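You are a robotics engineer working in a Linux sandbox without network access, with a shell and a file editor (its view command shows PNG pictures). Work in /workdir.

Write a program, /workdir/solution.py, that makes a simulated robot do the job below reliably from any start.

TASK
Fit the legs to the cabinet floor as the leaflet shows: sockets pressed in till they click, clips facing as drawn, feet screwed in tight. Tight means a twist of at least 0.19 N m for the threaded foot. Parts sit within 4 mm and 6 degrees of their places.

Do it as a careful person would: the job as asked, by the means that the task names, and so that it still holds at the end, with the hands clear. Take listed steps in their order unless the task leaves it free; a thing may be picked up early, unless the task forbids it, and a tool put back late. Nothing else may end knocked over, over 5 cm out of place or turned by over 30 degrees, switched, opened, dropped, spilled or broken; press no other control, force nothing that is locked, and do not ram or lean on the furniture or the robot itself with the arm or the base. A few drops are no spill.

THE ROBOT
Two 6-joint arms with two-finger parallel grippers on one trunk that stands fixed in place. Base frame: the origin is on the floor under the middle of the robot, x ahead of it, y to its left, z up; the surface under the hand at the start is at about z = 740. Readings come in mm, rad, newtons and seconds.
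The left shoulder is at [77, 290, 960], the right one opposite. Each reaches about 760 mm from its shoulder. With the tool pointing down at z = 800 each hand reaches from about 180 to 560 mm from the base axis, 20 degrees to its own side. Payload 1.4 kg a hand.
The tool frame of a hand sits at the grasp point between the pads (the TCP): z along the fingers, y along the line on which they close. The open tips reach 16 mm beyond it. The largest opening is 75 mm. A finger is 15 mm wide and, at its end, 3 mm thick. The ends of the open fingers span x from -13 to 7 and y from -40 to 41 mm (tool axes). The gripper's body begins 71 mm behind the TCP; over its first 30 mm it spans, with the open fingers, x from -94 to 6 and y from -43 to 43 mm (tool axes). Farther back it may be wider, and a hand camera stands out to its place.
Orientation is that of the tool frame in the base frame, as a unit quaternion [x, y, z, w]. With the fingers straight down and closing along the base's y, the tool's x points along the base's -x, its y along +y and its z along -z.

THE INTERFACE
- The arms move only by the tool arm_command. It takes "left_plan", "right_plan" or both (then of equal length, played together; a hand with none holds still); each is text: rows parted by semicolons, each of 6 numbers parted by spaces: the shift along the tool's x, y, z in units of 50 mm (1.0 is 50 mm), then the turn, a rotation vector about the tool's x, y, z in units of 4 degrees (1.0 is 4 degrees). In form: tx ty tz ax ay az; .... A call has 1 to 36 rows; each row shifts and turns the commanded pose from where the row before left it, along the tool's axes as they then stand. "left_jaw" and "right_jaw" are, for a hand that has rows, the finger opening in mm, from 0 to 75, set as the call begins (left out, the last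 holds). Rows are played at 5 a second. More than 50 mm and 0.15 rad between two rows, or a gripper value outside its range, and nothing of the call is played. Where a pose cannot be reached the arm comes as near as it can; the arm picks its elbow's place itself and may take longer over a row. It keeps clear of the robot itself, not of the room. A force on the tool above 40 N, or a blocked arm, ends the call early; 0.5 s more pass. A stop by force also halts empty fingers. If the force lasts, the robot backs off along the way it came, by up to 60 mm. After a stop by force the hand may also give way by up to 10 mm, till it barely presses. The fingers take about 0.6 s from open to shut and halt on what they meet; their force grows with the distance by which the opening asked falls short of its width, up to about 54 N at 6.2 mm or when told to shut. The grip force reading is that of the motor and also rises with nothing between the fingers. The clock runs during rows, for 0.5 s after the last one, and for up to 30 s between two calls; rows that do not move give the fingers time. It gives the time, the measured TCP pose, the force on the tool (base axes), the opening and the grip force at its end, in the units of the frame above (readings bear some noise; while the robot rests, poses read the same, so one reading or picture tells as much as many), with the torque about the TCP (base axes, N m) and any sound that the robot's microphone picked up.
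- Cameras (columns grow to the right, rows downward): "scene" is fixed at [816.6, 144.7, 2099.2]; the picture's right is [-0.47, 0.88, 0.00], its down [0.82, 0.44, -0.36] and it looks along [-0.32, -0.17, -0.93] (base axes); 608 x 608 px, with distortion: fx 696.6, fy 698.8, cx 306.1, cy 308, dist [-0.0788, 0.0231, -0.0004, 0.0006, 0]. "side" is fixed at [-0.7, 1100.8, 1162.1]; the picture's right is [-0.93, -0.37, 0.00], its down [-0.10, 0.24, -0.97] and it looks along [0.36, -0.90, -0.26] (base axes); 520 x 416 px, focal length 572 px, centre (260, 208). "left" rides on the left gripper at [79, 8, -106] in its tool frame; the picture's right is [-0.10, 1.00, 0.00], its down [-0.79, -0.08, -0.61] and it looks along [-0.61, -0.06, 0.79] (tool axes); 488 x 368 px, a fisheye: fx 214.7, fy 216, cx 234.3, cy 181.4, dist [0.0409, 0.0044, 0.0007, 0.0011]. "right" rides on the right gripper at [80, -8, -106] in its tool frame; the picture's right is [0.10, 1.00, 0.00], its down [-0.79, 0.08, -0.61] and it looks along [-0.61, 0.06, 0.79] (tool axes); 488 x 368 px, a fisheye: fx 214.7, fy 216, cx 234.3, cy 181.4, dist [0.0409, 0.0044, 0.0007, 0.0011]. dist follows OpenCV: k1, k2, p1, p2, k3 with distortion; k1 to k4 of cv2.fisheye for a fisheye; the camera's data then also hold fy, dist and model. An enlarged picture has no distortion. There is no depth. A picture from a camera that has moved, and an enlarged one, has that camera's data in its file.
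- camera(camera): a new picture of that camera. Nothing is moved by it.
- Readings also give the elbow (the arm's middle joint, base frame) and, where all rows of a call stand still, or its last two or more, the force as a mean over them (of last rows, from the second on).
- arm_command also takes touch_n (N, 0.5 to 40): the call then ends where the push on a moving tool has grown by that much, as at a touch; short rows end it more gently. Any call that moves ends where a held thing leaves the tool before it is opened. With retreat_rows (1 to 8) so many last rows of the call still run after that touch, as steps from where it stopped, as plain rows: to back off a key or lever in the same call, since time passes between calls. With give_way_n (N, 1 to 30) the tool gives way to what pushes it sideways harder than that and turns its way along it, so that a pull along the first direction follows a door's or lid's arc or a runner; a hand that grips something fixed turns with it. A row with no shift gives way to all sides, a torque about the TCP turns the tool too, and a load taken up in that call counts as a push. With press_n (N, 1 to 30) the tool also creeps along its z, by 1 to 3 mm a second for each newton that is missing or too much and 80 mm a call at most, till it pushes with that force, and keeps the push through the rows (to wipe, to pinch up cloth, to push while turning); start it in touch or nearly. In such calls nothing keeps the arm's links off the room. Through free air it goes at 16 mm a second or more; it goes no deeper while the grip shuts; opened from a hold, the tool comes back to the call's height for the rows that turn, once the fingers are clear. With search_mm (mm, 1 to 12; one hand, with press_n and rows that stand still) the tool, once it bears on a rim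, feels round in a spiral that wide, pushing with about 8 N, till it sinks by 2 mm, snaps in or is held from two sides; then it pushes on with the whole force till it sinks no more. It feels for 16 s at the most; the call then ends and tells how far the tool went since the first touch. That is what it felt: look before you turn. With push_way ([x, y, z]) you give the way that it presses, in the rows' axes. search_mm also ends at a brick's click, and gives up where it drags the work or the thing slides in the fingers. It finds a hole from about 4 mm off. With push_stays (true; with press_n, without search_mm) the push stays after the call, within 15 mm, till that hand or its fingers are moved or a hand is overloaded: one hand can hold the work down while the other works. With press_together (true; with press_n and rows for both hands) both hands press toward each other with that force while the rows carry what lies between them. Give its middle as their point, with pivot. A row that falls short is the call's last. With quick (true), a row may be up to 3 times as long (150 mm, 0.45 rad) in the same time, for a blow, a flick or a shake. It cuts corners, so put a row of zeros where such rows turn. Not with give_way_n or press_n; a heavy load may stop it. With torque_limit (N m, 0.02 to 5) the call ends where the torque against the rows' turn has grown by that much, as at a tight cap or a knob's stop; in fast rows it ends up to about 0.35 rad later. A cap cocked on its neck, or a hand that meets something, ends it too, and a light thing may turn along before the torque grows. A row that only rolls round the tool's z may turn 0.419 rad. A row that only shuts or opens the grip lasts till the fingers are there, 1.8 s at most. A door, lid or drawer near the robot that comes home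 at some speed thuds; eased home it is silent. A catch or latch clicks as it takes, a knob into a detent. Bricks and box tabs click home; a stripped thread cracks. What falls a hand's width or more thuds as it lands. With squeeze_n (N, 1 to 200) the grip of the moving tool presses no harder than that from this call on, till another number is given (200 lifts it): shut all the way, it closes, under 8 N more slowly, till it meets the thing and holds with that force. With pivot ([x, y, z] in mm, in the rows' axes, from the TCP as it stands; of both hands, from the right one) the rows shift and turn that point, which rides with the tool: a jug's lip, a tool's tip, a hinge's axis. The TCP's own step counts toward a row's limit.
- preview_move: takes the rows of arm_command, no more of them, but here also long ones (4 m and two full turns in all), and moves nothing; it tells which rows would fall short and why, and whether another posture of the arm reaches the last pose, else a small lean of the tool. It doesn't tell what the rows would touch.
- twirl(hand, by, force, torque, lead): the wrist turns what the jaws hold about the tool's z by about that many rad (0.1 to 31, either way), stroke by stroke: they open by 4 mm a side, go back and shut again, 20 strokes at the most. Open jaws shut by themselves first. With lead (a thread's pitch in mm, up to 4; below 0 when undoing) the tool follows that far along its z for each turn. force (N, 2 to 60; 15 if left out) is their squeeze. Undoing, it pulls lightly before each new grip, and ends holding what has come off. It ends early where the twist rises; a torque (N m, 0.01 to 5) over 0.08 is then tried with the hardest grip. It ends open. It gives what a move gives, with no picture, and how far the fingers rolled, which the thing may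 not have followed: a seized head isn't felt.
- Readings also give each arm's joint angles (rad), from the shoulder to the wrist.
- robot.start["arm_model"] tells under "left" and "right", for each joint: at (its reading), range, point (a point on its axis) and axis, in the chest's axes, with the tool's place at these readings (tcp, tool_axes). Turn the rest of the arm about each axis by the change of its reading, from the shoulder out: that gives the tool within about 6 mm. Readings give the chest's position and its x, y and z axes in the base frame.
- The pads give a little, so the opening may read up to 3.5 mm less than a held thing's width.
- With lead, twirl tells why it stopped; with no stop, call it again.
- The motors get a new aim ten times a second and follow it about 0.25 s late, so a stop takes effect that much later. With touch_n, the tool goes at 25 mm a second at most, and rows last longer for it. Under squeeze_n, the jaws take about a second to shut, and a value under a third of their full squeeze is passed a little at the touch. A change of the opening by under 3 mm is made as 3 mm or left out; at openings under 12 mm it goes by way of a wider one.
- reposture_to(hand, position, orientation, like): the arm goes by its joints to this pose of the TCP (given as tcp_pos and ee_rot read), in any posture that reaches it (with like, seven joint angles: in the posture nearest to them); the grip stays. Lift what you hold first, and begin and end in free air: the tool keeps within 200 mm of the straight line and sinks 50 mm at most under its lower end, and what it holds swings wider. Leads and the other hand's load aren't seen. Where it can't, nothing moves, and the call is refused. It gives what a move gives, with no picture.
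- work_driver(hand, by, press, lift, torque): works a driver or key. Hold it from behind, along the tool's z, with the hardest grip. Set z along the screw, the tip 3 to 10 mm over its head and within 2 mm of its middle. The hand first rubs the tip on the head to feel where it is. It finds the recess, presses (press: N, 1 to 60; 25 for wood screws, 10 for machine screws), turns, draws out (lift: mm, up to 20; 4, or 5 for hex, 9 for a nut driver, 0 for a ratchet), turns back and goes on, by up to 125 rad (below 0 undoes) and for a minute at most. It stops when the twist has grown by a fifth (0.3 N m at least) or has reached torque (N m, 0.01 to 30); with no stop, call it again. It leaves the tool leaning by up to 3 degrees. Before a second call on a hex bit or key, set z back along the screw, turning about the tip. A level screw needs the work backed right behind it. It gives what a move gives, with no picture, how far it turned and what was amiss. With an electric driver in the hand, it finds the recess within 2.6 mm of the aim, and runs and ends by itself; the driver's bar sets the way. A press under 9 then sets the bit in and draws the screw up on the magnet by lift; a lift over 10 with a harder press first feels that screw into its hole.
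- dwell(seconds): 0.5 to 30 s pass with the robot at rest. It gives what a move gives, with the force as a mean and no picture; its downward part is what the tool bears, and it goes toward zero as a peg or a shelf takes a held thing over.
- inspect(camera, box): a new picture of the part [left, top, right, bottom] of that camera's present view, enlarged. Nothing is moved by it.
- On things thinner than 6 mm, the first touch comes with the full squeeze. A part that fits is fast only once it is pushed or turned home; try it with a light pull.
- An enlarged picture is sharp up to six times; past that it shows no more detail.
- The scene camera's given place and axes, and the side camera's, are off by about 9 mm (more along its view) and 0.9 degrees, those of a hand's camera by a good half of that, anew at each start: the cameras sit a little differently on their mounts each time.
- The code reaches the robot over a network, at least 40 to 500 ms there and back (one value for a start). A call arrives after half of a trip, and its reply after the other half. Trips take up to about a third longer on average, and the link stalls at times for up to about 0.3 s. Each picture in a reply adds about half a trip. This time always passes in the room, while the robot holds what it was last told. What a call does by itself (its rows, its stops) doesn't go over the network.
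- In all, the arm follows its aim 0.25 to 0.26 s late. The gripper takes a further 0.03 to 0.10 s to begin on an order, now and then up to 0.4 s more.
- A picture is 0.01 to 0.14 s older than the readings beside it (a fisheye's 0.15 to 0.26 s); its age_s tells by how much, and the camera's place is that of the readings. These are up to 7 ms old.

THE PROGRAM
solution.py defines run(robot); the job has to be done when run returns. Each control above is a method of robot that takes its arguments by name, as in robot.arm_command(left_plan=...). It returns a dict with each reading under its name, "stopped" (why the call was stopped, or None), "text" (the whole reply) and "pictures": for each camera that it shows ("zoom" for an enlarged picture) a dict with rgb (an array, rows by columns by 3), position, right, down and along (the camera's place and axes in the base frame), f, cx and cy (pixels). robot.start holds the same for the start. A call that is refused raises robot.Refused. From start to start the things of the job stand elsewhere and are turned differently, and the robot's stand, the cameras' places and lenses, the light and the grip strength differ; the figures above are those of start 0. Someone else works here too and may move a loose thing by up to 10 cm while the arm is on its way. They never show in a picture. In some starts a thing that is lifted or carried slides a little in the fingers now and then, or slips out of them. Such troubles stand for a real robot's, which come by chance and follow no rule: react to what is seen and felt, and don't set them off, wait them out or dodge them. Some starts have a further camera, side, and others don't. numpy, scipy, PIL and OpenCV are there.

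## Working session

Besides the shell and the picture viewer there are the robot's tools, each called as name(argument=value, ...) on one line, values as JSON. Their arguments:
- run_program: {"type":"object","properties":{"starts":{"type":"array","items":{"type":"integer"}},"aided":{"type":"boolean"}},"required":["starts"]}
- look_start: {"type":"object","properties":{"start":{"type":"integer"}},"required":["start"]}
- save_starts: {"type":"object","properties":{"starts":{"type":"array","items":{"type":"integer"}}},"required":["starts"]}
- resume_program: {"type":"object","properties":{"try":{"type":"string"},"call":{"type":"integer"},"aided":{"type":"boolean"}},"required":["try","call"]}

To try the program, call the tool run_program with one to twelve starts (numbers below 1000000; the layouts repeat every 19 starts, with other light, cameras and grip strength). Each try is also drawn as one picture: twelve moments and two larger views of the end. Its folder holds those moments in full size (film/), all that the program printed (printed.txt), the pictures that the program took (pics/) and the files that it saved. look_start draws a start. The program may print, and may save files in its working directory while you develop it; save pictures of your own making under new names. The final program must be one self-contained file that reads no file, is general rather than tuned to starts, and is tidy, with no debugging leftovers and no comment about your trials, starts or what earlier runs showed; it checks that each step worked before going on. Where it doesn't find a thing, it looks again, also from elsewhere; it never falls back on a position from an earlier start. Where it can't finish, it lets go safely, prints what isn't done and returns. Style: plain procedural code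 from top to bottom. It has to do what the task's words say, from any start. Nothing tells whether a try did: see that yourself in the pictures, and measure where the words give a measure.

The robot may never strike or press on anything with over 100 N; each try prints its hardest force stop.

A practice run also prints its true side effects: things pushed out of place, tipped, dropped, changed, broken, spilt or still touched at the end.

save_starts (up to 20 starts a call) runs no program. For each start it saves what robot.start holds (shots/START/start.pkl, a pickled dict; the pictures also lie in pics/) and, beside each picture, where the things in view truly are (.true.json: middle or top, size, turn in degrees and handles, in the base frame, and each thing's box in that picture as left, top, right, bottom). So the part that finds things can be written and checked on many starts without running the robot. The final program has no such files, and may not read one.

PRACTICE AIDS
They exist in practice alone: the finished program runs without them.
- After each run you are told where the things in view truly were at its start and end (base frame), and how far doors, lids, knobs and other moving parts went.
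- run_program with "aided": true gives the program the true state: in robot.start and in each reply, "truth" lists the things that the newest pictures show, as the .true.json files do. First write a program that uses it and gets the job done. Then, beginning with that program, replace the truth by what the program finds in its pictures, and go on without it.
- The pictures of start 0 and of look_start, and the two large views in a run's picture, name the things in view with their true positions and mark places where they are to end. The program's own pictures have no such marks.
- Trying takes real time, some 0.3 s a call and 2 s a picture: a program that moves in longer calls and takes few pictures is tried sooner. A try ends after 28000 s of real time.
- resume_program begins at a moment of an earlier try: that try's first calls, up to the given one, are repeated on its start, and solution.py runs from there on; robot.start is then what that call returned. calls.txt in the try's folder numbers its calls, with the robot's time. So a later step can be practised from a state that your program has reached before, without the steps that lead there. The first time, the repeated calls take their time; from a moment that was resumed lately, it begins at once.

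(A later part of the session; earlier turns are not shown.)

View /workdir/v/m.png

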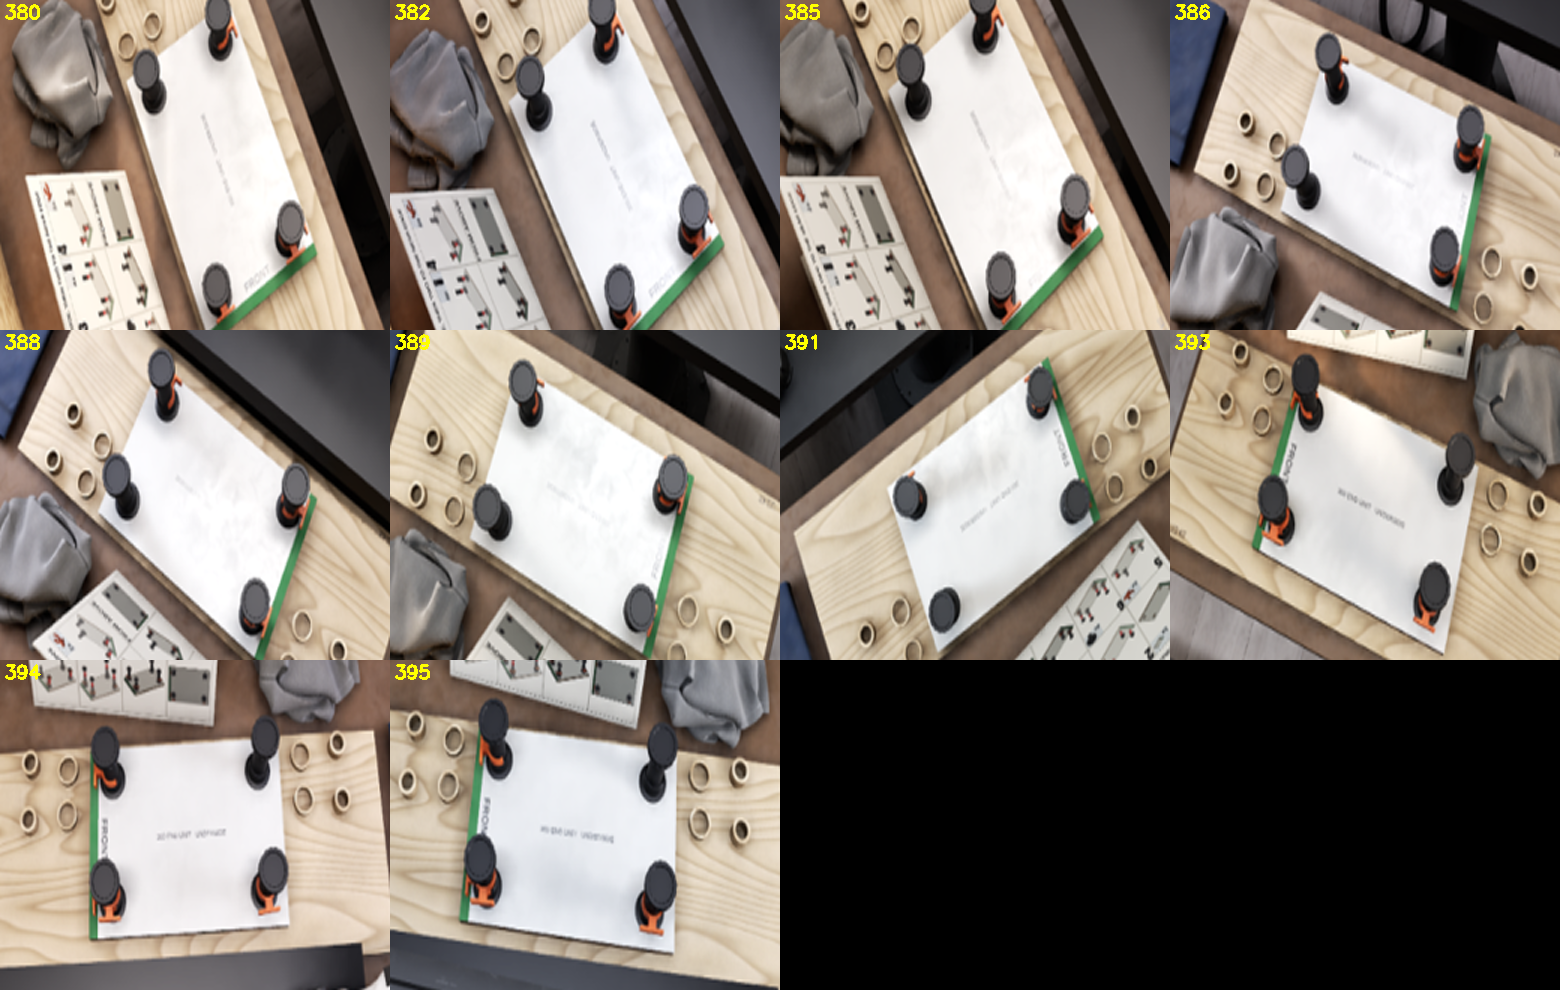

